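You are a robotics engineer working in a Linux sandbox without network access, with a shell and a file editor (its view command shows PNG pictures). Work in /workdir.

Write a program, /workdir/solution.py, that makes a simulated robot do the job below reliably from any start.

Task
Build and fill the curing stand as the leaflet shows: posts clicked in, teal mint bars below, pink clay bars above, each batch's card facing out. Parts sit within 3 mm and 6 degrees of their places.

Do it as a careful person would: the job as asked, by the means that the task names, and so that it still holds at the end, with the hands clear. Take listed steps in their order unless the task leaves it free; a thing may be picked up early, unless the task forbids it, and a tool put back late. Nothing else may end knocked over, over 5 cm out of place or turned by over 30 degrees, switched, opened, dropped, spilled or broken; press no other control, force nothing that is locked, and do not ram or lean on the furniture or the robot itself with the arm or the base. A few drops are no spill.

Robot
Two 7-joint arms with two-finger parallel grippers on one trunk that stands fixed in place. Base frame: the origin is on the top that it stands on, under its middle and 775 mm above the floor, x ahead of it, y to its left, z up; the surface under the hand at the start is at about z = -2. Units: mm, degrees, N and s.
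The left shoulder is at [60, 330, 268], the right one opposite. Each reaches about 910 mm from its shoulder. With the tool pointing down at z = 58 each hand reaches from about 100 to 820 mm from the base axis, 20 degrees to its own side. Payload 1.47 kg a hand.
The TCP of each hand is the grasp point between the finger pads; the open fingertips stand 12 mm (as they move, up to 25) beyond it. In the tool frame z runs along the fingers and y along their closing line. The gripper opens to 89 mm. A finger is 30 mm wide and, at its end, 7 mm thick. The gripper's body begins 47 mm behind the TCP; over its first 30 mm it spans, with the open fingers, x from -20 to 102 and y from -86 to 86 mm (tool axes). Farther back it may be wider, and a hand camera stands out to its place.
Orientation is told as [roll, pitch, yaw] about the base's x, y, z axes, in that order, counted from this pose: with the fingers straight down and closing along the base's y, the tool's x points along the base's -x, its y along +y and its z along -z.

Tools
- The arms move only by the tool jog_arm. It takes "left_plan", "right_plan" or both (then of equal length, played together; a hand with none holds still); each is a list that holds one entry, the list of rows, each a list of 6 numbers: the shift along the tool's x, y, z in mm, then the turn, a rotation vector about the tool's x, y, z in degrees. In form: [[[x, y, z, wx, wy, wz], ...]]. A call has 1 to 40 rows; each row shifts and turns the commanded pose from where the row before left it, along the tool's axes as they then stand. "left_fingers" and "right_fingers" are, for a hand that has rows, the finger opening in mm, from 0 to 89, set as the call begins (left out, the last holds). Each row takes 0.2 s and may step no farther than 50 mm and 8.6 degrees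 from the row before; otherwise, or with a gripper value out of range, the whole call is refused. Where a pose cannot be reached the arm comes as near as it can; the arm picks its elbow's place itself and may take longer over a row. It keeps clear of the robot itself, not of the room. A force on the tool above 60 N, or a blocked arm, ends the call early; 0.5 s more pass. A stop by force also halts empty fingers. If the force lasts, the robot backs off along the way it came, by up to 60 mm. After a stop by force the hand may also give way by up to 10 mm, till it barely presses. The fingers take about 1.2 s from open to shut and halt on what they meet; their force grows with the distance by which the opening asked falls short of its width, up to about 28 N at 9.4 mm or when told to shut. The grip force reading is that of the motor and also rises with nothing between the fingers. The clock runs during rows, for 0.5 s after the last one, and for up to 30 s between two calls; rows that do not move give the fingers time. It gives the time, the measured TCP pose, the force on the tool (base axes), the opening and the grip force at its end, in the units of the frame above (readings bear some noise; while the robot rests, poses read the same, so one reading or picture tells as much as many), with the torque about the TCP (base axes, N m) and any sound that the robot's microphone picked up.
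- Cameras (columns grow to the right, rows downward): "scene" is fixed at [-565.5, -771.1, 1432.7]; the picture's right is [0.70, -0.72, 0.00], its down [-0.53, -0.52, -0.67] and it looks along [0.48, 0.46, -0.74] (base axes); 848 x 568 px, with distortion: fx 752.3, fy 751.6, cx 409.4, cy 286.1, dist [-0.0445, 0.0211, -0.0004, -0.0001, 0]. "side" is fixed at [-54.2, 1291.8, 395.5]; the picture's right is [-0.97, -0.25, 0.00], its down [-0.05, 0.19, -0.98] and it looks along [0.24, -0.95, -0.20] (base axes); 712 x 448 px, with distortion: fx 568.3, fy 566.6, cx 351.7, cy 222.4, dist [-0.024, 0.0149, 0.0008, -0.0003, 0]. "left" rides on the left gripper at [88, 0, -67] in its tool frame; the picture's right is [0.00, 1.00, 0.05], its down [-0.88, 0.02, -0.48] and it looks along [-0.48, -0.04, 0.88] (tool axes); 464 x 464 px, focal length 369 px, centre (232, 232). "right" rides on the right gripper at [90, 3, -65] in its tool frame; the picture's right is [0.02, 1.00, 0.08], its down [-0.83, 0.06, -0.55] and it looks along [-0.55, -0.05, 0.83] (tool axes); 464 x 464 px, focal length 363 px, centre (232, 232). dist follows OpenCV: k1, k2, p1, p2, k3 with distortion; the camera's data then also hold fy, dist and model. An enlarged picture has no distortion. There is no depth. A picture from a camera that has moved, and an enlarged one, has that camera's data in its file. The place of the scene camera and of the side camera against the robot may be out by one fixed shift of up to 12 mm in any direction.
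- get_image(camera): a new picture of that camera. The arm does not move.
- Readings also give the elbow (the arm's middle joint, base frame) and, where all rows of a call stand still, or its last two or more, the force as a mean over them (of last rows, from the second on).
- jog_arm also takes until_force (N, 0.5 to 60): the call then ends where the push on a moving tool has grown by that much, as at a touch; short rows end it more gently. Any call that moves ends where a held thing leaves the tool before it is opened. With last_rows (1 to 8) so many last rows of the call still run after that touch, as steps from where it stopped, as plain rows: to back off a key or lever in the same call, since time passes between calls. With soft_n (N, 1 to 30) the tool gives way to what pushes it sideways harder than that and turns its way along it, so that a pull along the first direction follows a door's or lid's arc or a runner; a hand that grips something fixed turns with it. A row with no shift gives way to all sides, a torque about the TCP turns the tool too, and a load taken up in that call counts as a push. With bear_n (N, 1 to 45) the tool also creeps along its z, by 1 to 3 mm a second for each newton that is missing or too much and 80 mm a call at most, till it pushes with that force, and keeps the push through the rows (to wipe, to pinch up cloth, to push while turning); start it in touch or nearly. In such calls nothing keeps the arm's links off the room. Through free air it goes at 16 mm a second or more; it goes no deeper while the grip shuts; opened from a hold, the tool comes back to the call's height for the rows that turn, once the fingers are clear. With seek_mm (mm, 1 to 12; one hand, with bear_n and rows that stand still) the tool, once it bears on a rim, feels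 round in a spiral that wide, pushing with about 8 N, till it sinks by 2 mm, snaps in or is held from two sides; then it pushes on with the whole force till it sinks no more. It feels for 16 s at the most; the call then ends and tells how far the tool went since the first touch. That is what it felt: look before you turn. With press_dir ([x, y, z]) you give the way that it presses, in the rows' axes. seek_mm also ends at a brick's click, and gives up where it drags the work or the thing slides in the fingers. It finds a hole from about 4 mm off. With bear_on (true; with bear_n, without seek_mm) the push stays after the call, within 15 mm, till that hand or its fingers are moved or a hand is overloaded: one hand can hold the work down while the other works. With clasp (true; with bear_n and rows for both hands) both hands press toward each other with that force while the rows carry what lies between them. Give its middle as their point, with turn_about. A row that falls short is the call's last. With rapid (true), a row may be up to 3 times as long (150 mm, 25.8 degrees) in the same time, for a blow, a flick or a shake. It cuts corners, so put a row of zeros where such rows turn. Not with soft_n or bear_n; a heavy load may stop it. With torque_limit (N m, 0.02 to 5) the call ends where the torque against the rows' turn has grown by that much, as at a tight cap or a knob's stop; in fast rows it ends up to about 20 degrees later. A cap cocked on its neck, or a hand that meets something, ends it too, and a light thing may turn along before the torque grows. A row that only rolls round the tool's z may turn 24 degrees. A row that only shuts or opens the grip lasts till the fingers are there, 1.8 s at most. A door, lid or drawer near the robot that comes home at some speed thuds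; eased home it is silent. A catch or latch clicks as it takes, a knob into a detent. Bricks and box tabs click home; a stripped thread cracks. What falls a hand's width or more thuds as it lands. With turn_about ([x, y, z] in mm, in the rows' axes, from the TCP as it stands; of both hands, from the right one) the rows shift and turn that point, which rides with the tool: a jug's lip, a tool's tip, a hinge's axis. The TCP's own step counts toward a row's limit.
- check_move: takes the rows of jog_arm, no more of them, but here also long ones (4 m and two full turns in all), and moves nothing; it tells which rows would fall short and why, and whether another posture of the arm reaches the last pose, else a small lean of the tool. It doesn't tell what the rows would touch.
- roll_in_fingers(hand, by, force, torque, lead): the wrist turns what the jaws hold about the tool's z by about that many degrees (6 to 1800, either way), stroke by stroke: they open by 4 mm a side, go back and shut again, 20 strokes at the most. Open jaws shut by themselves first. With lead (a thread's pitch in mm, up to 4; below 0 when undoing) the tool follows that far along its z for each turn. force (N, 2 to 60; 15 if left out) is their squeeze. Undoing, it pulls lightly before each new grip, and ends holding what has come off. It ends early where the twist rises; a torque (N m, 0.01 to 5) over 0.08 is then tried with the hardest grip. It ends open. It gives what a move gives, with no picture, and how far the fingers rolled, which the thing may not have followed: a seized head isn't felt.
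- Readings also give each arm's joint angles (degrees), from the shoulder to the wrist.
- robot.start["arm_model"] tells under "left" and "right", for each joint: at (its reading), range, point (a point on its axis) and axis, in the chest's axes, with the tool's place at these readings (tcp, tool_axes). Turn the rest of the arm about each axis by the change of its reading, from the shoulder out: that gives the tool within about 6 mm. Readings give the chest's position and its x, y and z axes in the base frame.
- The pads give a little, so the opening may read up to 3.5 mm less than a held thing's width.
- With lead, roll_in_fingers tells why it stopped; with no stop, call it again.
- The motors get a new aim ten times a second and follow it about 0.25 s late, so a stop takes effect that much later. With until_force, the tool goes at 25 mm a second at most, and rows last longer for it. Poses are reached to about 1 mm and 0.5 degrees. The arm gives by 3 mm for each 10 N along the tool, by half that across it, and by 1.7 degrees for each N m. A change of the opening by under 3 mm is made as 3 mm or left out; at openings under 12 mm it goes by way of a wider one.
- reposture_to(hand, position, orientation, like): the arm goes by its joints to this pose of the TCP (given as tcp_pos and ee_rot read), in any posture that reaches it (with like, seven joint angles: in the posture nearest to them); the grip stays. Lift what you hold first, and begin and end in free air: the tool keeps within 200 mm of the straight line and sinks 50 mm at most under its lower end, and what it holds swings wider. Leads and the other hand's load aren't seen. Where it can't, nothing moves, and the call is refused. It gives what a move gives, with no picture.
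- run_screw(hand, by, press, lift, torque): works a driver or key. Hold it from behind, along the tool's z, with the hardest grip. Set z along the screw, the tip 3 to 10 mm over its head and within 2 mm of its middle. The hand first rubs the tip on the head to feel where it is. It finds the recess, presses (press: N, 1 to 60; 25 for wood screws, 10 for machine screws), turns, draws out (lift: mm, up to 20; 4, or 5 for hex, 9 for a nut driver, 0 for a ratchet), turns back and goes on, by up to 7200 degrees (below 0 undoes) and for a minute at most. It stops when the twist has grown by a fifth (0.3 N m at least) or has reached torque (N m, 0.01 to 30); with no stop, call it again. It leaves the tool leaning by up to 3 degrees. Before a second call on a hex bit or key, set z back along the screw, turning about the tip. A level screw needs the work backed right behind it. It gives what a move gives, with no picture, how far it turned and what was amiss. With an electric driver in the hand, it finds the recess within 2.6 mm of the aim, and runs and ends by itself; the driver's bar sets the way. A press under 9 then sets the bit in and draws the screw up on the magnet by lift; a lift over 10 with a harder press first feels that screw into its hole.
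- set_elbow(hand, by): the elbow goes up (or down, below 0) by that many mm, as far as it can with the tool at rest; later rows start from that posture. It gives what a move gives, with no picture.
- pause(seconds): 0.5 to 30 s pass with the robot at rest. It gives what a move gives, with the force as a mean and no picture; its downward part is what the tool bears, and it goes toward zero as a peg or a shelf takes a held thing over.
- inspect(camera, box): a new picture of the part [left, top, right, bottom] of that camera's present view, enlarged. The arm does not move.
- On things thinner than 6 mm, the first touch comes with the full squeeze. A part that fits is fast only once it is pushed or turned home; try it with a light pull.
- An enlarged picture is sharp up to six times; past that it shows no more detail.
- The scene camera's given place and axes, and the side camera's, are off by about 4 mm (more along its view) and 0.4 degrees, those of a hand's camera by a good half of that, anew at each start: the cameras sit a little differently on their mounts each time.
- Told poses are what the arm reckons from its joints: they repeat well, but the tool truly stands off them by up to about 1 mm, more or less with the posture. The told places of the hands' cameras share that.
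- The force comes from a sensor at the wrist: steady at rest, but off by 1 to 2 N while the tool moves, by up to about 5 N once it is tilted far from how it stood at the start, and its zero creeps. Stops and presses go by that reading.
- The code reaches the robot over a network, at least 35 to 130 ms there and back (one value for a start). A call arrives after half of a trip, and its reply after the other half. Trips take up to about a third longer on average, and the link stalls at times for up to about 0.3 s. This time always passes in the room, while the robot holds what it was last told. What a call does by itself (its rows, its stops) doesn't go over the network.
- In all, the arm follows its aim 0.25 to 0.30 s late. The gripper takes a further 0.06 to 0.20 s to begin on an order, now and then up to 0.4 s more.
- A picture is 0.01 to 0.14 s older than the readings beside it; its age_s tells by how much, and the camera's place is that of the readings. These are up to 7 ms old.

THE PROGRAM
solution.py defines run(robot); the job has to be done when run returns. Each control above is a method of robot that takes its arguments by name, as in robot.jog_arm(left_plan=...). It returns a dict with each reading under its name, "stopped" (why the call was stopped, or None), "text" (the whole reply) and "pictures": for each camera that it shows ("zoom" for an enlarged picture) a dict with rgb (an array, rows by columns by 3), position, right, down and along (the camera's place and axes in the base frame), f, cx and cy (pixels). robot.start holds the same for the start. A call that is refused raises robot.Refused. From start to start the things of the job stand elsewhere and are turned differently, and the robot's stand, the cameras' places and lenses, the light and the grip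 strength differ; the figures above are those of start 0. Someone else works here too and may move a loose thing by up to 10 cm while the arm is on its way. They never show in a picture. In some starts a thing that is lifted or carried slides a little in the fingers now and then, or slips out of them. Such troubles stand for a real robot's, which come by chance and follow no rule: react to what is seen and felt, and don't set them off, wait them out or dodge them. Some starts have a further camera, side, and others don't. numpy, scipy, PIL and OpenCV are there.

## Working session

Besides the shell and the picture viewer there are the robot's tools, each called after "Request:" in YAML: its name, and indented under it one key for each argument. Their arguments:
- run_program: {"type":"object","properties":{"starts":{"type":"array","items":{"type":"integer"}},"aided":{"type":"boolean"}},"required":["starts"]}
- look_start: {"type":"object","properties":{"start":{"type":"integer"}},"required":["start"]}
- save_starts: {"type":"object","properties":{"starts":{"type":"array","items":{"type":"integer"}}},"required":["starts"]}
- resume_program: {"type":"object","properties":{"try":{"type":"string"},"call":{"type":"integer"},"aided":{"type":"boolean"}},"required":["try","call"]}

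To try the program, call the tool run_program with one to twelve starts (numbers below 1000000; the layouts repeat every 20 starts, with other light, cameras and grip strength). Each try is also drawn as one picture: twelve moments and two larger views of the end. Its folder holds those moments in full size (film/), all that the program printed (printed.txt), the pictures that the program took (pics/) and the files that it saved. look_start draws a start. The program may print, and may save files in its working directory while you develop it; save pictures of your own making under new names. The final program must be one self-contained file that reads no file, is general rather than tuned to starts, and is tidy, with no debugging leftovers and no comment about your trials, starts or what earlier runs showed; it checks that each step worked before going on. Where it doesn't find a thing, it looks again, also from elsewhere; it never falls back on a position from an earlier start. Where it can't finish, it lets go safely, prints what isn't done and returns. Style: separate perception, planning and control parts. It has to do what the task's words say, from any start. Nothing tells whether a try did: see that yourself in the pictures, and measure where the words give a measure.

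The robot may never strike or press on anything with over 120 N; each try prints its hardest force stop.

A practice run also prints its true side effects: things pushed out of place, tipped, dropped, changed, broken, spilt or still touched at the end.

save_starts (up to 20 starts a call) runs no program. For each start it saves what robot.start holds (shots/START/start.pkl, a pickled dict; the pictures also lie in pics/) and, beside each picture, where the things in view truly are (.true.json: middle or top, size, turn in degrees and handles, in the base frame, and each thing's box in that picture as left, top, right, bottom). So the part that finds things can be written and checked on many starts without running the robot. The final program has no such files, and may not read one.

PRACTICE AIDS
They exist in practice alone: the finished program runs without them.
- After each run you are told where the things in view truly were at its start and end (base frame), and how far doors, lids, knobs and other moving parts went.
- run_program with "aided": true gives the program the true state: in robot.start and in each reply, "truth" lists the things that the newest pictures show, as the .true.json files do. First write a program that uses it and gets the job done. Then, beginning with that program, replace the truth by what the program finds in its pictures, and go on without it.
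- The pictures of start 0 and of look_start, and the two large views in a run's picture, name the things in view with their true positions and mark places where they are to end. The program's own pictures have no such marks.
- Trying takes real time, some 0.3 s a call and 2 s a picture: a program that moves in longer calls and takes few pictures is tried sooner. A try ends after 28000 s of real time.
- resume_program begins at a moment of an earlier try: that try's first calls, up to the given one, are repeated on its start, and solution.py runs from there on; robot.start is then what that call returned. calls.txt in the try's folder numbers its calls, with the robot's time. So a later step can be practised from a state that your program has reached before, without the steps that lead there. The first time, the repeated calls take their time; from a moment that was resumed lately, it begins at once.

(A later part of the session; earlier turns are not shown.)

```bash
cd /workdir && cat src/32_fit.py src/33_search.py
```

```text
# ======================================================================================
# Perception: fitting shapes to the edges in pictures
# ======================================================================================

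SCATTER = np.r_[np.zeros((1, 6)), np.random.default_rng(0).normal(size=(250, 6))]
SETTLED = np.array([1.5, 1.5, 1.0, 2.0, 2.0, 2.0])
ASKEW = np.array([8.0, 8.0, 1.5, 3.0, 3.0, 10.0])
LOOSE = np.array([8.0, 8.0, 8.0, 12.0, 12.0, 12.0])
STEADY = np.array([0.8, 0.3, 0.8, 0.3, 0.8, 0.3])
SAGGED = np.array([0.8, 0.3, 2.0, 0.3, 0.8, 0.3])
SLID = np.array([8.0, 0.3, 8.0, 0.3, 15.0, 0.3])
FAR_SLIDES = [(x, 0, z, 0, pitch, 0) for x, z, pitch in itertools.product((-16, 0, 16), (0, 12), (-50, -25, 0, 25, 50))]


class Matches:
    """The steps in a picture that lie near the edges of a thing, with their distances in mm."""

    def __init__(self, view, thing, reach, screens=()):
        edges = thing.shape.edges(apply(inverse(thing.pose), view.eye))
        points = apply(thing.pose, edges.points)
        tangents, outward = (vectors @ thing.pose[:3, :3].T for vectors in (edges.tangents, edges.outward))
        normals = unit(np.cross(tangents, points - view.eye))
        normals[(normals * outward).sum(1) < 0] *= -1
        seen = view.shows(points) & view.shows(points + 1.5 * normals)
        seen[seen] = ~hidden(view.eye, points[seen], [box.grown(-0.9) for box in thing.screens] + list(screens))
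        self.view, self.points, self.normals, self.outline = view, points[seen], normals[seen], outward[seen].any(1)
        self.importance = 0.25 + 0.75 * self.outline
        self.pixels = view.project(self.points)
        across = view.project(self.points + self.normals) - self.pixels
        self.pixel_size = 1 / np.maximum(np.linalg.norm(across, axis=1), 1e-3)
        self.offsets, self.strengths = self.steps(unit(across), reach, thing.colour)

    def steps(self, across, reach, colour):
        count = int(np.clip(reach / self.pixel_size.min(initial=9), 3, 45)) + 3
        ticks = np.arange(-count, count + 1)
        lines = self.pixels[:, None] + ticks[:, None] * across[:, None]
        values = self.view.sample(self.view.smooth, lines)
        slope = np.linalg.norm(values[:, 2:] - values[:, :-2], axis=2)[:, 1:-1]
        before, here, after = slope[:, :-2], slope[:, 1:-1], slope[:, 2:]
        peaks = (here > before) & (here >= after)
        offsets = ticks[3:-3] + peaks * 0.5 * (before - after) / np.minimum(before - 2 * here + after, -1e-6)
        strengths = ramp(here, 5, 25)
        if self.outline.any():
            inside = self.view.sample(getattr(self.view.colours, colour), lines[self.outline])
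            strengths[self.outline] *= 0.08 + 0.92 * ramp(inside[:, :-6] - inside[:, 6:], 0.05, 0.5)
        return offsets * self.pixel_size[:, None], strengths * peaks

    def targets(self, moved, blur):
        """For points that have moved by so much: the step that each is drawn to, and how surely."""
        blur = np.maximum(blur, 0.7 * self.pixel_size)[:, None]
        weights = self.strengths * np.exp(-0.5 * ((self.offsets - moved[:, None]) / blur) ** 2)
        total = weights.sum(1) + 1e-9
        targets = (weights * self.offsets).sum(1) / total
        doubt = (weights * ((self.offsets - targets[:, None]) / blur) ** 2).sum(1) / total
        return targets, total / (total + 0.25), doubt

    def agreement(self):
        """For each point, from 0 to 1, how well a step lies right on it."""
        return np.minimum(self.targets(np.zeros(len(self.points)), 0.6)[1] / 0.75, 1)

    def merit(self, moved, blur):
        """For each column of moves, how many points come to lie near a step."""
        width = max(blur / np.median(self.pixel_size), 1.0)
        near = ndimage.gaussian_filter1d(self.strengths, width, axis=1, mode="constant") * 2.5 * width
        cells = np.rint(moved / self.pixel_size[:, None]).astype(int) + near.shape[1] // 2
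        near = np.take_along_axis(np.pad(near, ((0, 0), (1, 1))), np.clip(cells + 1, 0, near.shape[1] + 1), 1)
        return self.importance @ (near / (near + 0.5))

    def levers(self, frame):
        """How far each point moves across its edge for each of the six nudges of a frame."""
        twists = np.radians(np.cross(self.points - origin(frame), self.normals))
        return np.c_[self.normals @ frame[:3, :3], twists @ frame[:3, :3]]


def solve_matches(matches, levers, spread, pull, reach, guess=0.0):
    """The change of the unknowns that lays the edges on the steps, with pull expected within spread.

    An outline may look a little wide or narrow in each picture, which is solved for as well.
    """
    count = len(spread)
    rows = [np.c_[lever, np.outer(match.outline * match.pixel_size, swell)]
            for match, lever, swell in zip(matches, levers, np.eye(len(matches)))]
    stiffness = 1 / np.r_[spread, np.full(len(matches), 0.35)] ** 2
    pull, change = np.r_[pull, np.zeros(len(matches))], np.zeros(len(stiffness))
    change[:count] = guess
    for blur in np.geomspace(reach / 2, reach / 6, 5):
        normal, drive = np.diag(stiffness), stiffness * pull
        for match, row in zip(matches, rows):
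            target, trust, doubt = match.targets(row @ change, blur)
            trust = trust / (1 + 12 * doubt)
            weight = trust * min(1, 40 / (trust.sum() + 1)) / (0.15 ** 2 + (0.4 * match.pixel_size) ** 2)
            normal, drive = normal + row.T @ (weight[:, None] * row), drive + row.T @ (weight * target)
        change = np.linalg.solve(normal, drive)
    return change[:count]


def fit(thing, views, spread, frame=None, reaches=(6.0, 3.0, 1.5), screens=()):
    """The thing moved onto its edges in the views. It may be off by about spread along and about the frame's axes."""
    frame = levelled(thing.pose) if frame is None else frame
    start, moved = inverse(frame) @ thing.pose, np.zeros(6)
    for reach in reaches:
        matches = [match for match in (Matches(view, thing, reach, screens) for view in views) if len(match.points)]
        levers, guess = [match.levers(frame @ shift(*moved[:3])) for match in matches], np.zeros(6)
        if matches and reach == reaches[0]:
            extent = np.minimum(spread, 0.5 * reach / np.maximum(abs(np.concatenate(levers)).max(0), 1e-3))
            for share in (1.0, 0.4):
                trials = guess + share * SCATTER * extent
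                merits = sum(match.merit(lever @ trials.T, share * reach / 5) for match, lever in zip(matches, levers))
                guess = trials[np.argmax(merits * (1 - 0.01 * ((trials / spread) ** 2).sum(1)))]
            reach = reach / 2
        moved += solve_matches(matches, levers, spread, -moved, reach, guess)
        thing = thing.at(frame @ nudge(moved) @ start)
    return thing


def support(thing, views, screens=()):
    """The share of the thing's edges in sight that the views confirm; outlines count most."""
    matches = [Matches(view, thing, 1.5, screens) for view in views]
    return sum(match.importance @ match.agreement() for match in matches) / (3 + sum(match.importance.sum() for match in matches))


def best_fit(thing, views, screens, spreads, frame=None):
    """The support and the fit nearest to the guess, unless one from a wider search does clearly better."""
    rating, best = -1.0, thing
    for spread, reaches in itertools.product(spreads, ((6.0, 3.0, 1.5), (14.0, 7.0, 3.0, 1.5))):
        if rating < 0.85:
            other = fit(thing, views, spread, frame, reaches, screens)
            other_rating = support(other, views, screens)
            if other_rating > rating + 0.08:
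                rating, best = other_rating, other
    return rating, best


def fit_in_hand(thing, view, screens, pads):
    """A held thing as the view shows it. It may have sagged or turned between the pads; a card shows too little for that."""
    def attempt(start, step, spread, reaches, doubt):
        fitted = fit(start.at(pads @ nudge(step) @ inverse(pads) @ start.pose), [view], spread, pads, reaches, screens)
        return support(fitted, [view], screens) - doubt, fitted

    def best():
        return max(attempts, key=lambda entry: entry[0])

    attempts = [attempt(thing, np.zeros(6), STEADY, (6.0, 3.0, 1.5), 0.0)]
    if not isinstance(thing.shape, Card):
        down = np.r_[unit(-pads[2, :3] * [1, 0, 1]), 0, 0, 0]
        attempts += [attempt(thing, sag * down, SAGGED, (4.0, 1.5), 0.02 + sag / 400) for sag in range(4, 21, 4)]
        attempts += [attempt(best()[1], np.zeros(6), SLID, reaches, 0.08) for reaches in ((6.0, 3.0, 1.5), (14.0, 7.0, 3.0, 1.5))]
    if best()[0] < 0.5:
        attempts += [attempt(thing, step, SLID, (10.0, 5.0, 3.0, 1.5), 0.15) for step in FAR_SLIDES]
    return best()[1]


def staying(thing, views, screens):
    """The support for the thing being still at its place."""
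    return support(fit(thing, views, SETTLED, None, (3.0, 1.5), screens), views, screens)


def in_sight(thing, view, screens):
    """The share of the thing's edges that the view would show."""
    return len(Matches(view, thing, 1.5, screens).points) / len(thing.shape.edges(apply(inverse(thing.pose), view.eye)).points)


def presence(thing, views):
    """From 1, where the views show the thing's colour at its place, to -1 for bare table."""
    points = apply(thing.pose, thing.shape.probes[0])
    return np.mean([view.sample(view.colours.evidence(thing.colour) * view.clear, view.project(points)) for view in views])


def calibrate(base, views, fingertips, reaches):
    """Finds place and scale of the base and corrects the cameras' mounts.

    The views show the base. The fingertips are pairs of a view and the fingers in it.
    """
    mounts = list(dict.fromkeys(view.mount for view, _ in fingertips))
    spread = np.r_[20, 20, 20, 0.03, 0.03, 5, 0.1, 0.1, np.tile([2.0, 2.0, 3.5, 0.25, 0.25, 0.25], len(mounts)),
                   np.full(3 * len(views), 0.5)]
    for reach in reaches:
        matches = [Matches(view, thing, reach) for view, thing in [(view, base) for view in views] + fingertips]
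        levers = []
        for match, chosen in zip(matches, np.eye(len(matches), len(views))):
            stretch = apply(inverse(base.pose), match.points) * (match.normals @ base.pose[:3, :3]) / base.shape.scale
            of_base = np.c_[match.levers(base.pose), stretch[:, :2].sum(1), stretch[:, 2]] * chosen.sum()
            of_mounts = [-match.levers(match.view.pose) * (mount is match.view.mount) for mount in mounts]
            levers.append(np.hstack([of_base, *of_mounts, np.kron(chosen, match.normals)]))
        pull = np.concatenate([step_between(base.pose, levelled(base.pose)), 1 - base.shape.scale[1:],
                               *(step_between(mount.correction, np.eye(4)) for mount in mounts), np.zeros(3 * len(views))])
        change = solve_matches(matches, levers, spread, pull, reach)
        base = Thing(base.name, Base(base.shape.scale + change[[6, 6, 7]]), base.colour, base.pose @ nudge(change))
        for index, mount in enumerate(mounts):
            mount.correction = mount.correction @ nudge(change[8 + 6 * index:])
    return base.at(levelled(base.pose))


# ======================================================================================
# Perception: searching for things
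# ======================================================================================

class Volume:
    """A grid of points in a cuboid, each with the mean of what the views say about it."""
    SPACING = np.array([3.0, 3.0, 4.0])

    def __init__(self, views, opinion, area):
        self.frame = area.pose @ shift(*-area.size / 2) @ np.diag([*self.SPACING, 1])
        self.to_cells = np.linalg.inv(self.frame)
        counts = (area.size / self.SPACING).astype(int) + 1
        sums = np.zeros((*counts[::-1], 2), np.float32)
        for view in views:
            weight = view.clear * view.cover([area.grown(8)])
            picture = np.dstack([cv2.GaussianBlur(opinion(view.colours), (0, 0), 1.0) * weight, weight])
            matrix = view.matrix @ self.frame
            for level, layer in enumerate(sums if weight.any() else []):
                plane = np.c_[matrix[:, :2], matrix[:, 2] * level + matrix[:, 3]]
                layer += cv2.warpPerspective(picture, plane, counts[:2], flags=cv2.INTER_LINEAR | cv2.WARP_INVERSE_MAP)
        self.seen = sums[..., 1].T
        self.values = sums[..., 0].T / np.maximum(self.seen, 1)

    def at(self, points):
        cells = np.rint(apply(self.to_cells, points)).astype(int)
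        inside = ((cells >= 0) & (cells < self.values.shape)).all(-1)
        return inside * self.values[tuple(np.moveaxis(cells * inside[..., None], -1, 0))]

    @cached_property
    def filled(self):
        return apply(self.frame, np.argwhere(self.values > 0.3))

    def empty(self, boxes):
        """No guess will start from inside these cuboids."""
        for box in boxes:
            self.filled = self.filled[box.distance(self.filled) > 0]

    def guesses(self, shape, turns, floor=None):
        """Poses at which the shape fills the volume and stands out, best first. With a floor, it rests on that."""
        inside, outside = shape.probes
        found = []
        for turned in turns:
            within, around = apply(turned, inside), apply(turned, outside)
            spots = np.concatenate([self.filled - probe for probe in within[[0, -1]]])
            if floor is None:
                spots = spots[::1 + len(spots) // 800]
            else:
                height = floor - shape.underside(turned)
                spots = spots[abs(spots[:, 2] - height) <= self.SPACING[2] / 2] * [1, 1, 0] + height * EZ
            for every in (len(within) // 4, 1):
                fill = self.at(spots[:, None] + within[every // 2::every]).mean(1)
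                spots, fill = spots[fill > 0.35], fill[fill > 0.35]
            scores = fill - 0.6 * self.at(spots[:, None] + around).mean(1)
            while len(scores) and scores.max() > 0.55:
                best = spots[scores.argmax()]
                found.append((scores.max(), shift(*best) @ turned))
                apart = np.linalg.norm(spots - best, axis=1) > 18
                spots, scores = spots[apart], scores[apart]
        poses = []
        for _, pose in sorted(found, key=lambda entry: -entry[0]):
            if all(np.linalg.norm(origin(pose) - origin(other)) > 16 for other in poses):
                poses.append(pose)
        return poses

    def score(self, thing):
        within, around = (self.at(apply(thing.pose, probes)).mean() for probes in thing.shape.probes)
        return within - 0.6 * around


def overlap(boxes, others):
    """How deep two sets of cuboids reach into each other; below zero they are apart."""
    return -Obstacles(others).gaps(np.eye(4), boxes)[0]


LIKELY, SURE = 0.8, 1.0
ANY_TURNS = np.array([turn(*vector) for vector in Rotation.random(1600, random_state=0).as_rotvec(degrees=True)])


def search(kind, views, area, floor, scene, most):
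    """Up to so many things of a kind in the area, standing on the floor or, with no floor, lying anyhow."""
    solids = scene.screens()
    volume = Volume(views, lambda colours: colours.evidence(kind.colour), area)
    volume.empty(solids)
    if floor is None:
        spreads, groups = (LOOSE,), np.array_split(ANY_TURNS, 8)
    else:
        spreads = kind.shape.RESTING, LOOSE
        groups = [[turn(z=yaw) @ stance for yaw in yaws] for stance, yaws in kind.shape.STANCES]
    rated = []
    for turns in groups:
        poses = [pose for pose in volume.guesses(kind.shape, turns, floor) if overlap(kind.at(pose).boxes, solids) < 9]
        for pose, turned in itertools.product(poses[:2 * most + 1], kind.shape.LOOKALIKES):
            near = [view for view in views if view.shows(apply(pose, kind.shape.probes[0])).mean() > 0.3]
            rating, thing = best_fit(kind.at(pose @ turned), near, solids, spreads)
            if scene.bears(thing):
                rated.append((rating + 0.4 * volume.score(thing) - 0.3 / max(len(near), 1) ** 2, thing))
        if len(best_apart(rated, solids, SURE)) >= most:
            break
    return best_apart(rated, solids, LIKELY)[:most]


def best_apart(rated, solids, least):
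    """The things that are rated well enough, best first, without those that reach into a better one."""
    found = []
    for rating, thing in sorted(rated, key=lambda entry: -entry[0]):
        if rating > least and overlap(thing.boxes, solids + [box for other in found for box in other.boxes]) < 4:
            found.append(thing)
    return found


def read_card(card, views, screens):
    """The batch that a card is printed for, and its pose with the print toward -y."""
    faces = []
    for pose in (card.pose, card.pose @ turn(z=180)):
        points = apply(pose, lattice(np.arange(-24, 25, 3), [-1], np.arange(18, 36, 3)) * card.shape.scale)
        total, redness = 1.0, 0.0
        for view in views:
            facing = max(unit(origin(pose) - view.eye) @ pose[:3, 1] - 0.15, 0)
            weights = facing * view.shows(points) * ~hidden(view.eye, points, screens)
            redness += weights @ view.sample(view.colours.red, view.project(points))
            total += weights.sum()
        faces.append((redness / total, pose))
    redness, pose = max(faces, key=lambda face: abs(face[0]))
    return ("clay" if redness > 0 else "mint") if abs(redness) > 0.1 else None, pose


def find_base(views):
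    """The rough place and scale of the base on the top that the robot stands on, or None."""
    volume = Volume(views, lambda colours: colours.evidence("wood"), Box.spanning(np.eye(4), (50, -750, 0), (900, 750, 9)))
    solid = ndimage.uniform_filter(volume.values[:, :, 1], 35)
    cells = np.argwhere(solid > max(solid.max() - 0.25, 0.3))[::2]
    spots = apply(volume.frame, np.c_[cells, np.full(len(cells), 2.2)])
    best, base = 0.8, None
    for size in np.arange(0.78, 1.2, 0.04) if len(spots) else []:
        shape = Base(np.array([size, size, 1]))
        for yaw in range(-180, 0, 3):
            within, around = (volume.at(spots[:, None] + apply(turn(z=yaw), probes)).mean(1) for probes in shape.probes)
            scores = within - 0.6 * around
            if scores.max() > best:
                best, base = scores.max(), Thing("base", shape, "wood", level_pose(spots[scores.argmax()], yaw))
    return base


def find_table(views, ground):
    """The table top as a slab, square to the frame on it under the base."""
    half = np.array([900.0, 750.0, 0.0])
    bare = Volume(views, lambda colours: colours.table, Box(ground, 2 * half))
    light = Volume(views, lambda colours: colours.light, Box(ground, 2 * half))
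    unseen = bare.seen[:, :, 0] < 0.9
    xs, ys = (np.arange(count) * 3.0 - start for count, start in zip(unseen.shape, half))

    def edge(places, share, least):
        beyond = places[(places > least) & (share.filled(0) < 0.4)]
        return beyond.min(initial=places.max())

    shares = np.ma.array(bare.values[:, :, 0], mask=unseen)
    across = shares[:, abs(ys + 50) < 280].mean(1)
    left, right = -edge(-xs, across, 450), edge(xs, across, 450)
    inner = (xs > left) & (xs < right)
    profile = np.ma.median(np.ma.array(light.values[:, :, 0], mask=unseen)[inner & (abs(xs) > 330)], axis=0).filled(9)
    rise = ndimage.gaussian_filter1d(np.minimum(profile, 0.6), 1.5, order=1)
    rise = rise * (ys > 250)
    back = ys[np.argmax(rise > 0.4 * rise.max())]
    return Box.spanning(ground, (left, -edge(-ys, shares[inner].mean(0), 350), -40), (right, back, 0))


def find_leaflet(views, ground):
    """Cuboids around the leaflet, which leans back behind the base."""
    paper = Volume(views, lambda colours: colours.white, Box.spanning(ground, (-450, 20, 0), (450, 330, 240)))
    xs, lines = np.arange(-420.0, 421.0, 3.0), []
    for yaw, back in itertools.product(range(-12, 13), range(70, 260, 3)):
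        frame = ground @ shift(y=back) @ turn(z=yaw)
        behind, before = (paper.at(apply(frame, lattice(xs, [y], [0]))) for y in (4, -4))
        lines.append(((behind - before).sum(), frame))
    foot = max(lines, key=lambda line: line[0])[1]
    sheets = []
    for lean in range(8, 39):
        white = paper.at(apply(foot @ turn(x=-lean), lattice(xs, [0], range(20, 220, 8)))).reshape(len(xs), -1).mean(1)
        sheets.append(((np.diff(white) ** 2).sum(), lean, white))
    _, lean, white = max(sheets, key=lambda sheet: sheet[0])
    labels, _ = ndimage.label(ndimage.binary_closing(white > 0.55, np.ones(31)))
    if not labels.any():
        return []
    left, right = xs[labels == np.bincount(labels[labels > 0]).argmax()][[0, -1]]
    return [Box.spanning(foot @ turn(x=-lean), (left - 5, -2, 0), (right + 5, 110, 0.78 * (right - left)))]


def find_clutter(views, area, known):
    """Cuboids around whatever stands in the area besides the known things."""
    volume = Volume(views, lambda colours: cv2.morphologyEx(colours.table, cv2.MORPH_OPEN, np.ones((7, 7))), area)
    solid = (volume.seen > 1.9) & (volume.values * volume.seen < 0.6)
    columns = solid[:, :, 8:14].all(2)
    cells = np.argwhere(columns)
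    for level in (5, 40):
        points = apply(volume.frame, np.c_[cells, np.full(len(cells), level)])
        columns[tuple(cells.T)] &= Obstacles(known).distances(points).min(1) > 14
    labels, count = ndimage.label(ndimage.binary_opening(columns, np.ones((6, 6))))
    boxes = []
    for label in range(1, count + 1):
        cells = np.argwhere(labels == label)
        levels = 8 + np.cumprod(solid[labels == label][:, 8:].mean(0) > 0.15).sum()
        low, high = np.r_[cells.min(0) - 3, 0] * volume.SPACING, np.r_[cells.max(0) + 3, levels + 2] * volume.SPACING
        boxes.append(Box.spanning(area.pose @ shift(*-area.size / 2), low, high))
    return boxes
```

```bash
cd /workdir && cat src/20_robot_model.py dev/t_next.py dev/t_why2.py dev/tail_log.py; ls runs | tail -20; ls runs/024_start20 | tr '\n' ' '
```

```text
# ======================================================================================
# Models of the robot and the parts
# ======================================================================================

FULL_OPENING = 89.0
PAD_WIDTH = 30.0

# Balls that cover an arm: link, centre in the link's frame, radius.
ARM_BALLS = np.array([
    (0, 0, 0, -235, 48), (0, 0, 0, -190, 47), (0, 0, 0, -145, 47), (0, 0, 0, -100, 48),
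    (0, 0, 18, -55, 50), (0, 0, -18, -55, 50), (0, 0, 40, 0, 50), (0, 0, -40, 0, 50),
    (1, 0, 22, 60, 48), (1, 0, -22, 60, 48), (1, 0, 0, 120, 52), (1, 0, 0, 170, 48),
    (2, 0, 0, 220, 50), (2, 30, 0, 265, 58), (3, 0, 40, 0, 48), (3, 0, -40, 0, 48),
    (3, -45, 25, 55, 48), (3, -45, -25, 55, 48), (3, -77, 0, 115, 50), (3, -77, 0, 180, 45),
    (4, 0, 0, -105, 45), (4, 0, 0, -50, 50), (5, 0, 33, 0, 44), (5, 0, -33, 0, 44),
    (5, -40, 0, 5, 52), (5, -76, 0, 15, 44), (5, -76, 0, 70, 42)], float)
COLUMN_BALLS, WRIST_BALLS = slice(0, 12), slice(22, None)
HAND_BALLS = np.array([(0, 0, -120, 56), (0, 0, -70, 58), (0, 55, -50, 36), (0, -55, -50, 36),
                       (0, 32, 0, 34), (0, -32, 0, 34), (90, 0, -78, 30), (58, 0, -105, 20)], float)
MAST_BALLS = np.array([(-22, 0, 25, 58), (-22, 0, 75, 58), (-95, 0, 110, 45), (-150, 0, 110, 40)]
                      + [(-25 - 0.2 * (z - 100), 0, z, 32) for z in range(130, 900, 45)]
                      + [(-130, y, 900, 90) for y in (-50, 50)], float)


def fingertip_depth(opening):
    """How far the fingertips stand beyond the TCP; they swing on links."""
    return np.sqrt(55.0 ** 2 - (opening / 2 - 9.3) ** 2) - 30.0


def finger_boxes(opening):
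    """Pads, their backs and the knuckles in the tool frame."""
    tip, inner, boxes = fingertip_depth(opening), opening / 2, []
    for side in (1, -1):
        for half_width, start, end, top, bottom in ((15, 0, 6.5, -39, 0), (9, 5, 12.5, -39, -6),
                                                    (15.5, 1.5, 17, -62, -38)):
            boxes.append(Box.spanning(np.eye(4), (-half_width, side * (inner + start), tip + top),
                                      (half_width, side * (inner + end), tip + bottom)))
    return boxes


def hand_boxes(opening):
    """Links, body and camera of a gripper in the tool frame."""
    tip, inner = fingertip_depth(opening), opening / 2
    spans = [((-26, -54, -95), (34, 54, -42)), ((-38, -52, -150), (38, 52, -95)),
             ((-57, -22, -119), (-30, 22, -80)), ((68, -22, -100), (112, 22, -52)),
             ((35, -10, -128), (80, 10, -88))]
    spans += [((-8, side * (inner + 12), -86), (8, side * (50 + 0.8 * inner), tip - 50)) for side in (1, -1)]
    return [Box.spanning(np.eye(4), low, high) for low, high in spans]


import sys
__name__='x'; exec(open('/workdir/dev/t_why.py').read())
for a in sys.argv[1:]:
    S=scene(a); P=Planner(S,chains,{h:[] for h in HANDS})
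    name=next(n for n in STEPS if sum(t.name==n for t in S.seated)<PARTS[n][2])
    for i in range(5):
        seats=[x for x in seats_for(name,S) if not any(x.misfit(y)<3 for y in S.seated if y.name==name)]; loose=[x for x in S.named(name) if x not in S.seated]
        if not loose: break
        t=time.time(); p=P.next_transfer(loose,seats,'left',0)
        if not p: print(a,'none'); break
        q=P.placing(p.hand,p.thing,inverse(p.reach.tool)@p.thing.pose,p.width,p.seats)
        print(a,p.thing.name,p.thing.position,p.hand,'w%d %d>%d'%(p.width,slant(p.reach.tool),slant(q.reach.tool)),origin(q.goal),q.goal[2,:3].round(),'rack' if q.seat.rack else 'free','%.1f'%p.cost,'%.1fs'%(time.time()-t))
        p.thing.pose=q.goal
        if q.seat.rack: S.seated.append(p.thing)
import sys
_a=sys.argv; __name__='x'; exec(open('/workdir/dev/t_why.py').read())
S=scene(sys.argv[1]); p=[float(sys.argv[2]),float(sys.argv[3]),20]
P=Planner(S,chains,{h:[] for h in HANDS}); t=min(S.things,key=lambda t:np.linalg.norm(t.position-p)); ob=S.obstacles(t)
print(t.name,t.position,(t.pose[:3,:3].T*100).round().tolist(),[(o.name,o.position.round()) for o in S.things if 0<np.linalg.norm(o.position-t.position)<130])
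G=list(P.grips(t,ob)); R=[]
for c,tool,w in G:
  for h in HANDS:
    q=chains[h].postures(backed_off(tool,HOVER)); sp=P.space(h,ob)
    if len(q):
        q2,ok=chains[h].solve(tool,q); r=np.where(ok,np.minimum(sp.room(q),sp.room(q2)),-999); i=r.argmax()
        R.append((r[i],c,w,tool,h,q[i],q2[i],sp))
print(len(G),'grips',len(R),'reach')
for r,c,w,tool,h,q,q2,sp in sorted(R,key=lambda x:-x[0])[:int(sys.argv[4])]:
    print('room %.0f cost %.1f w%d slant %d head %d'%(r,c,w,slant(tool),heading(tool[:3,2])),h,q,parts(sp,q),'|',parts(sp,q2),bool(P.placing(h,t,inverse(tool)@t.pose,w,seats_for(t.name,S))),bool(P.placing(h,t,inverse(tool)@t.pose,w,P.free_seats(t))))


import pickle, time, traceback, types, zlib, base64, sys as _sys
np.set_printoptions(precision=1, suppress=True, linewidth=200)
_run = run
_S = {'n': 0, 'truth': [], 'calls': 0, 'log': [], 't': 0}
_m = types.ModuleType('sol'); _m.__dict__.update(globals()); _sys.modules['sol'] = _m
for _c in list(globals().values()):
    if isinstance(_c, type) and _c.__module__ == __name__: _c.__module__ = 'sol'
View.__getstate__ = lambda v: {k: x for k, x in v.__dict__.items() if k not in ('clear', 'smooth', 'colours')}
RESUME = None
def _overlay(v, things, screens=()):
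    im = v.rgb.copy()
    for t in things:
        m = Matches(v, t, 1.5, screens)
        for q, a in zip(m.pixels, m.agreement()): cv2.circle(im, tuple((q*8).round().astype(int)), 8, (255,255,0) if a > .5 else (255,0,255), -1, cv2.LINE_AA, 3)
    return im
def run(robot):
    g = globals(); t0 = time.time()
    state = pickle.loads(zlib.decompress(base64.b64decode(RESUME))) if RESUME else None
    if state:
        for k, v in state['start'].items(): robot.start.setdefault(k, v)
        _S['calls'] = state['call']
    for n in ('get_image', 'inspect', 'jog_arm', 'reposture_to', 'pause', 'check_move', 'set_elbow'):
        def w(f, n=n):
            def h(**k):
                try: r = f(**k)
                except robot.Refused as e:
                    _S['log'].append((_S['calls'], n, k, str(e)))
                    print('   REFUSED', n, _S['calls'], str(e)[:200]); raise
                _S['calls'] += 1
                _S['log'].append((_S['calls'], n, k, {a: b for a, b in r.items() if a != 'pictures'}))
                if 'truth' in r and n in ('get_image', 'inspect'): _S['truth'] = r['truth']
                if 'time' in r: _S['t'] = r['time']
                hd = [l for l in r['text'].split('\n') if l.startswith('heard')]
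                if hd or (r.get('stopped') and 'as much as was asked' not in r['stopped']): print('   !!', n, _S['calls'], '' if 'as much as' in str(r.get('stopped')) else r.get('stopped'), hd)
                if 'seek_mm' in k: print('   seek', [l for l in r['text'].split('\n') if not l.startswith(('left', 'right', 'time', 'chest'))])
                return r
            return h
        setattr(robot, n, w(getattr(robot, n)))
    bf = g['best_fit']; fih = g['fit_in_hand']
    def fit_in_hand(thing, view, screens, pads):
        f = fih(thing, view, screens, pads)
        return report(support(f, [view], screens), f, thing, [view], screens, None, pads)[1]
    g['fit_in_hand'] = fit_in_hand
    def best_fit(thing, views, screens, *a):
        return report(*bf(thing, views, screens, *a), thing, views, screens, *a)
    def report(r, f, thing, views, screens, *a):
        who = _sys._getframe(2).f_code.co_name
        if who in ('confirm', 'check_hold'):
            who2 = _sys._getframe(3).f_code.co_name; e = ''
            tt = [x for x in _S['truth'] if thing.name.replace(' bar', ' soap') in x['name'] and 'centre' in x]
            if tt and len(views) == 1 and thing.name != 'post':
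                c = apply(f.pose, np.array({'upper shelf': [0,-8,10.5], 'post': [0,0,-40.5]}.get(f.name, [0,0,21*('card' in f.name)]))*f.shape.scale)
                x = min(tt, key=lambda x: np.linalg.norm(c-x['centre'])); e = 'err %s tilt %s' % (c-x['centre'], x['tilt'])
            _S['n'] += 1
            print('   fit%d' % _S['n'], who2, thing.name, len(views), '%.2f' % r, step_between(thing.pose, f.pose), e)
            if len(views) == 1 and who2 != 'update':
                cv2.imwrite('f%03d.jpg' % _S['n'], _overlay(views[0], [f], screens)[:, :, ::-1])
                pickle.dump((views, thing, screens, a), open('f%03d.pkl' % _S['n'], 'wb'))
        return r, f
    g['best_fit'] = best_fit
    sty = g['staying']
    def staying(thing, views, screens):
        r = sty(thing, views, screens); f = _sys._getframe(1)
        if f.f_code.co_name == 'is_between_fingers': print('   close', thing.name, '%.2f' % r, 'needed %.2f' % f.f_locals['needed'], 'LOW' * int(r <= f.f_locals['needed']))
        return r
    g['staying'] = staying
    prs = g['press']
    def press(arm, force, done):
        n = len(_S['log']); prs(arm, force, done)
        F = np.array([r[arm.hand + '_force'] for _, _, _, r in _S['log'][n:]])
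        print('   press', len(F), 'Fz %.0f side %.0f' % (F[:, 2].max(), np.linalg.norm(F[:, :2], axis=1).max()), done())
    g['press'] = press
    ft = g['fit']
    def fit(thing, views, spread, *a, **k):
        f = ft(thing, views, spread, *a, **k)
        if spread is ARM_ERROR: print('   rack', step_between(thing.pose, f.pose), '%.2f' % support(f, views, a[-1]))
        return f
    g['fit'] = fit
    def wrapm(cls, n, before=None, after=None):
        f = getattr(cls, n)
        def h(self, *a, **k):
            if before: before(self, *a, **k)
            r = f(self, *a, **k)
            if after: after(self, r, *a, **k)
            return r
        setattr(cls, n, h)
    wrapm(Transfer, 'take', lambda s, *a, **k: print('TAKE', s.thing.name, s.arm.hand, s.thing.position.round(), 'w%.0f slant %.0f cost %.1f' % (s.width, slant(s.picking.reach.tool), s.picking.cost), 'call', _S['calls'], 't', _S['t'], 'real %.0f' % (time.time()-t0)))
    def snap(job, *a, **k):
        pickle.dump(dict(scene=job.scene, busy=job.busy_hand, call=_S['calls'], mounts=[a.mount.correction for a in job.rig.arms], joints=[a.joints for a in job.rig.arms],
                         start={k: v for k, v in robot.start.items() if k in ('arm_model', 'chest position')}), open('state%04d.pkl' % _S['calls'], 'wb'))
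    wrapm(Job, 'step', snap)
    def sl(s, r, pose, *a, **k):
        if 'until_force' in k and r['stopped']: print('   touch', _sys._getframe(2).f_code.co_name, 'rest', (origin(s.pose)-origin(pose)), 'F', s.force, 'w', s.opening)
        elif not s.is_at(pose, 2.5) and 'bear_n' not in k and _sys._getframe(2).f_code.co_name != 'press': print('   OFF', _sys._getframe(2).f_code.co_name, _S['calls'], step_between(pose, s.pose), s.joints, s.force)
    wrapm(Arm, 'slide', None, sl)
    def rt(s, r, start, goal, shape, *a):
        if r is None or len(r) > 3:
            _S['n'] += 1; print('   ROUTE r%03d' % _S['n'], r and len(r), start, goal); pickle.dump((s, start, goal, shape), open('r%03d.pkl' % _S['n'], 'wb'))
    wrapm(Space, 'route', None, rt)
    wrapm(Trouble, '__init__', lambda s, *a: print('   TROUBLE', _S['calls'], *a))
    for k, f in list(SEATING.items()):
        def h(arm, thing, held, tool, depth, *a, f=f):
            r = f(arm, thing, held, tool, depth, *a); print('   seat', r, step_between(tool, arm.pose), 'F', arm.force); return r
        SEATING[k] = h
    def fb(s, views, around=None, tumbled=False):
        if not tumbled and _S.get('sv'):
            _S['n'] += 1; print('  saved s%03d' % _S['n']); pickle.dump((s, views, around), open('s%03d.pkl' % _S['n'], 'wb'))
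        elif not tumbled: pickle.dump((s, views, around), open('survey.pkl', 'wb'))
        _S['sv'] = 1
    wrapm(Scene, 'find_missing', fb, lambda s, r, views, around=None, tumbled=False: print('  searched', len(views), around, tumbled, 'missing', s.missing()))
    wrapm(Lookout, 'get_to_know', None, lambda s, sc: print('SCENE', sc.scale.round(3).tolist(), sc.base.position, [step_between(np.eye(4), a.mount.correction) for a in s.rig.arms], len(sc.clutter), 'real %.0f' % (time.time()-t0)))
    if state:
        def known(s):
            for arm, c in zip(s.rig.arms, state['mounts']): arm.mount.correction = c
            _S['sv'] = 1; s.pilot.adopt(state['scene']); return state['scene']
        Lookout.get_to_know = known
    try: g.get('experiment', _run)(robot)
    except Exception: traceback.print_exc(file=_sys.stdout)
    if _S['truth']:
        tt = {}
        for _, n, _, r in _S['log'][-40:]:
            for x in (r.get('truth') or [] if not isinstance(r, str) else []): tt[x['name']] = x
        for x in robot.get_image(camera='scene').get('truth') or []: tt[x['name']] = x
        print('TILTS', [(k, x['tilt']) for k, x in tt.items()])
    pickle.dump(_S['log'], open('log.pkl', 'wb'))
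    print('END t', _S['t'], 'real %.0f' % (time.time()-t0), 'cpu %.0f' % time.process_time())
    print(' ' * 3000)
018_start4
018_start6
019_start4
020_start14
020_start15
020_start16
020_start17
020_start18
020_start19
020_start7
021_start19
022_start14
023_start14
024_start20
024_start21
024_start24
024_start25
024_start28
024_start29
024_start33
calls.txt f001.jpg f001.pkl f002.jpg f002.pkl f003.jpg f003.pkl f004.jpg f004.pkl f005.jpg f005.pkl f006.jpg f006.pkl f007.jpg f007.pkl f008.jpg f008.pkl f009.jpg f009.pkl f010.jpg f010.pkl f011.jpg f011.pkl f012.jpg f012.pkl f013.jpg f013.pkl f014.jpg f014.pkl f015.jpg f015.pkl f016.jpg f016.pkl f017.jpg f017.pkl f018.jpg f018.pkl f019.jpg f019.pkl f020.jpg f020.pkl f021.jpg f021.pkl f022.jpg f022.pkl f023.jpg f023.pkl f024.jpg f024.pkl f025.jpg f025.pkl f026.jpg f026.pkl f027.jpg f027.pkl f030.jpg f030.pkl f031.jpg f031.pkl f032.jpg f032.pkl f033.jpg f033.pkl f034.jpg f034.pkl f035.jpg f035.pkl f036.jpg f036.pkl f037.jpg f037.pkl f038.jpg f038.pkl f039.jpg f039.pkl f040.jpg f040.pkl f051.jpg f051.pkl f052.jpg f052.pkl f053.jpg f053.pkl film film.png log.pkl pics printed.txt s050.pkl s063.pkl s073.pkl s083.pkl s093.pkl s103.pkl s113.pkl s123.pkl s133.pkl s143.pkl s153.pkl s163.pkl solution.py state0094.pkl state0111.pkl state0127.pkl state0152.pkl state0168.pkl state0189.pkl state0207.pkl state0227.pkl state0262.pkl state0291.pkl state0323.pkl state0337.pkl state0382.pkl state0398.pkl state0414.pkl state0430.pkl state0446.pkl state0462.pkl state0478.pkl state0494.pkl state0510.pkl state0526.pkl state0542.pkl survey.pkl 
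```

```bash
cd /workdir && cat dev/t_why.py; grep -v "^   fit" runs/024_start20/printed.txt | cut -c1-170 | sed -n '38,75p'; python3 dev/t_why2.py runs/024_start20/s073.pkl 502 -28 8 2>&1 | cut -c1-400
```

```text
exec(open('/workdir/dev/lib.py').read())
chains=CHAINS
np.set_printoptions(precision=0,suppress=True,linewidth=220)
def parts(self,joints):
    joints = np.atleast_2d(joints)
    centres, radii, tools = self.chain.balls(joints), ARM_BALLS[:, 4], self.chain.tool(joints)
    column, girth = centres[:, COLUMN_BALLS], radii[COLUMN_BALLS]
    robot = np.concatenate([column, np.tile(self.others[:, :3], (len(joints), 1, 1))], 1)
    in_tool = (robot - tools[:, None, :3, 3]) @ tools[:, :3, :3]
    hand = self.hand.distances(in_tool) - np.r_[girth, self.others[:, 3]][:,None]
    wrist = np.linalg.norm(centres[:, WRIST_BALLS, None] - column[:, None], axis=3) - girth - radii[WRIST_BALLS, None]
    links = np.linalg.norm(centres[:, 8:, None] - self.others[:, :3], axis=3) - self.others[:, 3] - radii[8:, None]
    room = self.obstacles.distances(centres[:, 11:]).min(2) - radii[11:]
    return 'hand %.0f wrist %.0f links %.0f room %.0f'%(hand.min(), wrist.min(), links.min(), room.min())
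def scene(s):
    if not s.isdigit():
        d=load(s)
        if isinstance(d,dict): return d['scene']
        S,V,a=d; S.find_missing(V,a); S.find_missing(V,a,True); return S
    s=int(s); pose,scale,_=pickle.load(open('/workdir/dev/cal.pkl','rb'))[s]; S=Scene(Thing('base',Base(scale),'wood',pose))
    S.table,S.wall,S.fixtures,S.clutter,S.things=pickle.load(open('/workdir/dev/scene%d.pkl'%s,'rb')); return S
if __name__=='__main__':
    S=scene(sys.argv[1]); p=[float(sys.argv[2]),float(sys.argv[3]),20]
    P=Planner(S,chains,{h:[] for h in HANDS}); t=min(S.things,key=lambda t:np.linalg.norm(t.position-p)); ob=S.obstacles(t)
    print(t.name,t.position,heading(t.pose[:3,0]),S.base.position,heading(S.base.pose[:3,0]),[(o.name,o.position.round()) for o in S.things if 0<np.linalg.norm(o.position-t.position)<160])
    G=sorted(P.grips(t,ob),key=lambda g:g[0]); print(len(G),P.parked)
    for c,tool,w in G[:int(sys.argv[4])]:
      for h in HANDS:
        q=chains[h].postures(tool); sp=P.space(h,ob)
        if len(q):
            i=np.argmax(sp.room(q)); pl=P.placing(h,t,inverse(tool)@t.pose,w,seats_for(t.name,S))
            print('%.1f w%d slant %d head %d x %d'%(c,w,slant(tool),heading(tool[:3,2]),heading(tool[:3,0])),h,q[i],parts(sp,q[i]),'cost %.1f'%sp.posture([backed_off(tool,HOVER),tool])[1], pl and ('place %.1f'%pl.reach.cost,pl.reach.posture,parts(sp,pl.reach.posture)))
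   touch touch_down rest [-0.  -0.7  6.1] F [0.3 0.  0.7] w 22.4
TAKE mint bar right [ 328. -198.   27.] w63 slant 0 cost 0.7 call 207 t 350.4 real 347
   close mint bar 0.88 needed 0.80 
   rack [-0.1 -0.3 -0.  -0.  -0.   0. ] 0.94
   touch touch_down rest [ 1.  -0.2  5.6] F [0.5 0.3 0.6] w 62.8
   seat True [ 0.1 -0.5 -0.6 -0.1 -0.1 -0.3] F [0.5 0.3 0.6]
TAKE mint card left [417. 412.   3.] w2 slant 3 cost 4.1 call 227 t 390.0 real 379
   close mint card 0.88 needed 0.80 
   rack [-0.4 -0.6  0.   0.  -0.  -0. ] 0.91
   touch seat_card rest [-0.2 -0.   5.5] F [0.1 0.  1. ] w 1.6
   touch seat_card rest [ 0.4 -0.6  4.8] F [-0.2  0.2  0.9] w 1.6
   press 1 Fz 1 side 0 True
   seat True [-0.9 -0.3  0.4  0.   0.1  0.1] F [-0.3  0.3  0.8]
TAKE post left [456. 270. 105.] w14 slant 0 cost 0.1 call 262 t 446.1 real 446
   close post 0.91 needed 0.74 
   rack [-0.3 -0.2 -0.  -0.   0.  -0. ] 0.84
   touch touch_down rest [ 0.2  0.2 17. ] F [-0.2  0.2  0. ] w 14.4
   !! jog_arm 276 stopped in row 3 (left hand): it sank and bears again, or is held from two sides; the commanded pose is now the measured one []
   seek ['the left tool went since the first touch: [-0.6, 0.2, -10.6]', 'stopped in row 3 (left hand): it sank and bears again, or is held from two sides; the commanded 
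   seat True [ 0.1  0.2 -1.3  0.3 -0.  -0. ] F [0.  0.  0.7]
   touch touch rest [ 0.2 -0.8 11.6] F [0.2 0.1 0.8] w 0.0
   !! jog_arm 289 None ['heard: snap']
   press 6 Fz 24 side 2 True
TAKE post left [449. 312. 105.] w14 slant 0 cost 0.4 call 291 t 494.6 real 484
   close post 0.86 needed 0.77 
   rack [-0.1  0.  -0.  -0.  -0.  -0. ] 0.92
   touch touch_down rest [-0.   0.1 16.5] F [-0.1 -0.1  0. ] w 14.4
   seek ['the left tool went since the first touch: [0.1, -0.4, -1.2]']
   seat True [-1.5  0.3 -0.2  0.1  0.1  0.3] F [-1.1  2.7  8. ]
   touch touch rest [ 0.2 -0.5 11.7] F [ 0.2 -0.1  0.9] w 0.0
   !! jog_arm 321 None ['heard: snap']
   press 7 Fz 24 side 1 True
TAKE post right [ 427. -213.  105.] w14 slant 0 cost 1.1 call 323 t 559.4 real 541
   close post 0.81 needed 0.68 
   !! jog_arm 336 stopped in row 4 (right hand): the held thing left the tool; the commanded pose is now the measured one []
   TROUBLE 337 the post slipped out of the fingers
Looking again: the post slipped out of the fingers.
  saved s050
Traceback (most recent call last):
  File "/workdir/dev/t_why2.py", line 3, in <module>
    S=scene(sys.argv[1]); p=[float(sys.argv[2]),float(sys.argv[3]),20]
  File "<string>", line 17, in scene
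  File "<string>", line 37, in load
IndexError: list index out of range
```

```bash
cd /workdir && cat dev/lib.py; python3 dev/t_why2.py 024_start20/s073.pkl 502 -28 8 2>&1 | cut -c1-400
```

```text
import glob,pickle,sys,os,time
_skip=os.environ.get('SKIP','')
for _f in sorted(glob.glob('/workdir/src/*.py')):
    exec(compile(open(_f).read(),_f,'exec'))
np.set_printoptions(precision=2,suppress=True,linewidth=170)
def load_data(path):
    D=pickle.load(open(path,'rb')); mounts={}; V=[]
    for tag,hand,d in D['views']:
        v=View.__new__(View); v.__dict__.update(d); v.mount=mounts.setdefault(hand,Mount(d['mount'])) if hand else Mount(); v.tag=tag; v.hand=hand; V.append(v)
    D['views']=V; D['mounts']=mounts; D['start']=int(path.split('start')[1].split('/')[0]); return D
def data_paths():
    d={}
    for p in sorted(glob.glob('/workdir/runs/*/data.pkl')): d[int(p.split('start')[1].split('/')[0])]=p
    return dict(sorted(d.items()))
def sheet(ims,cols,name='v/a.png',sc=1.0):
    h,w=ims[0].shape[:2]; ims=[cv2.resize(i if i.ndim==3 else np.dstack([i]*3),(int(w*sc),int(h*sc)),interpolation=cv2.INTER_AREA if sc<1 else cv2.INTER_CUBIC) for i in ims]
    while len(ims)%cols: ims.append(ims[0]*0)
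    cv2.imwrite('/workdir/'+name,np.vstack([np.hstack(ims[i:i+cols]) for i in range(0,len(ims),cols)])[:,:,::-1])
def load_cal(s):
    D=load_data(data_paths()[s]); pose,scale,corr=pickle.load(open('/workdir/dev/cal.pkl','rb'))[s]
    for h in corr: D['mounts'][h].correction=corr[h]
    D['base']=Thing('base',Base(scale),'wood',pose); return D
def overlay(v,things,sc=1.0,boxes=()):
    im=cv2.resize(v.rgb,None,fx=sc,fy=sc,interpolation=cv2.INTER_CUBIC)
    for t in things:
        m=Matches(v,t,1.5)
        for q,a in zip((m.pixels+.5)*sc-.5,m.agreement()): cv2.circle(im,tuple((q*8).round().astype(int)),8,(255,255,0) if a>.5 else (255,0,255),-1,cv2.LINE_AA,3)
    for b in boxes:
        c=(v.project(b.corners())+.5)*sc-.5
        if abs(c).max()>5000: continue
        for i in range(8):
            for k in (1,2,4):
                if not i&k: cv2.line(im,tuple((c[i]*8).astype(int)),tuple((c[i|k]*8).astype(int)),(0,160,255),1,cv2.LINE_AA,3)
    return im
import types as _types
_m=_types.ModuleType('sol'); _m.__dict__.update(globals()); sys.modules['sol']=_m
def load(p): return pickle.load(open(p if p.startswith('/') else glob.glob('/workdir/runs/'+p)[0],'rb'))
_st=pickle.load(open('/workdir/shots/0/start.pkl','rb')); CHAINS={h:Chain(_st['arm_model'][h],np.array(_st['chest position'])) for h in HANDS}
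post [502. -28.   7.] [[98.0, -17.0, 14.0], [14.0, -1.0, -99.0], [17.0, 99.0, 1.0]] [('mint bar', array([384., -48.,  54.])), ('mint bar', array([387.,  -9.,  53.]))]
0 grips 0 reach
```

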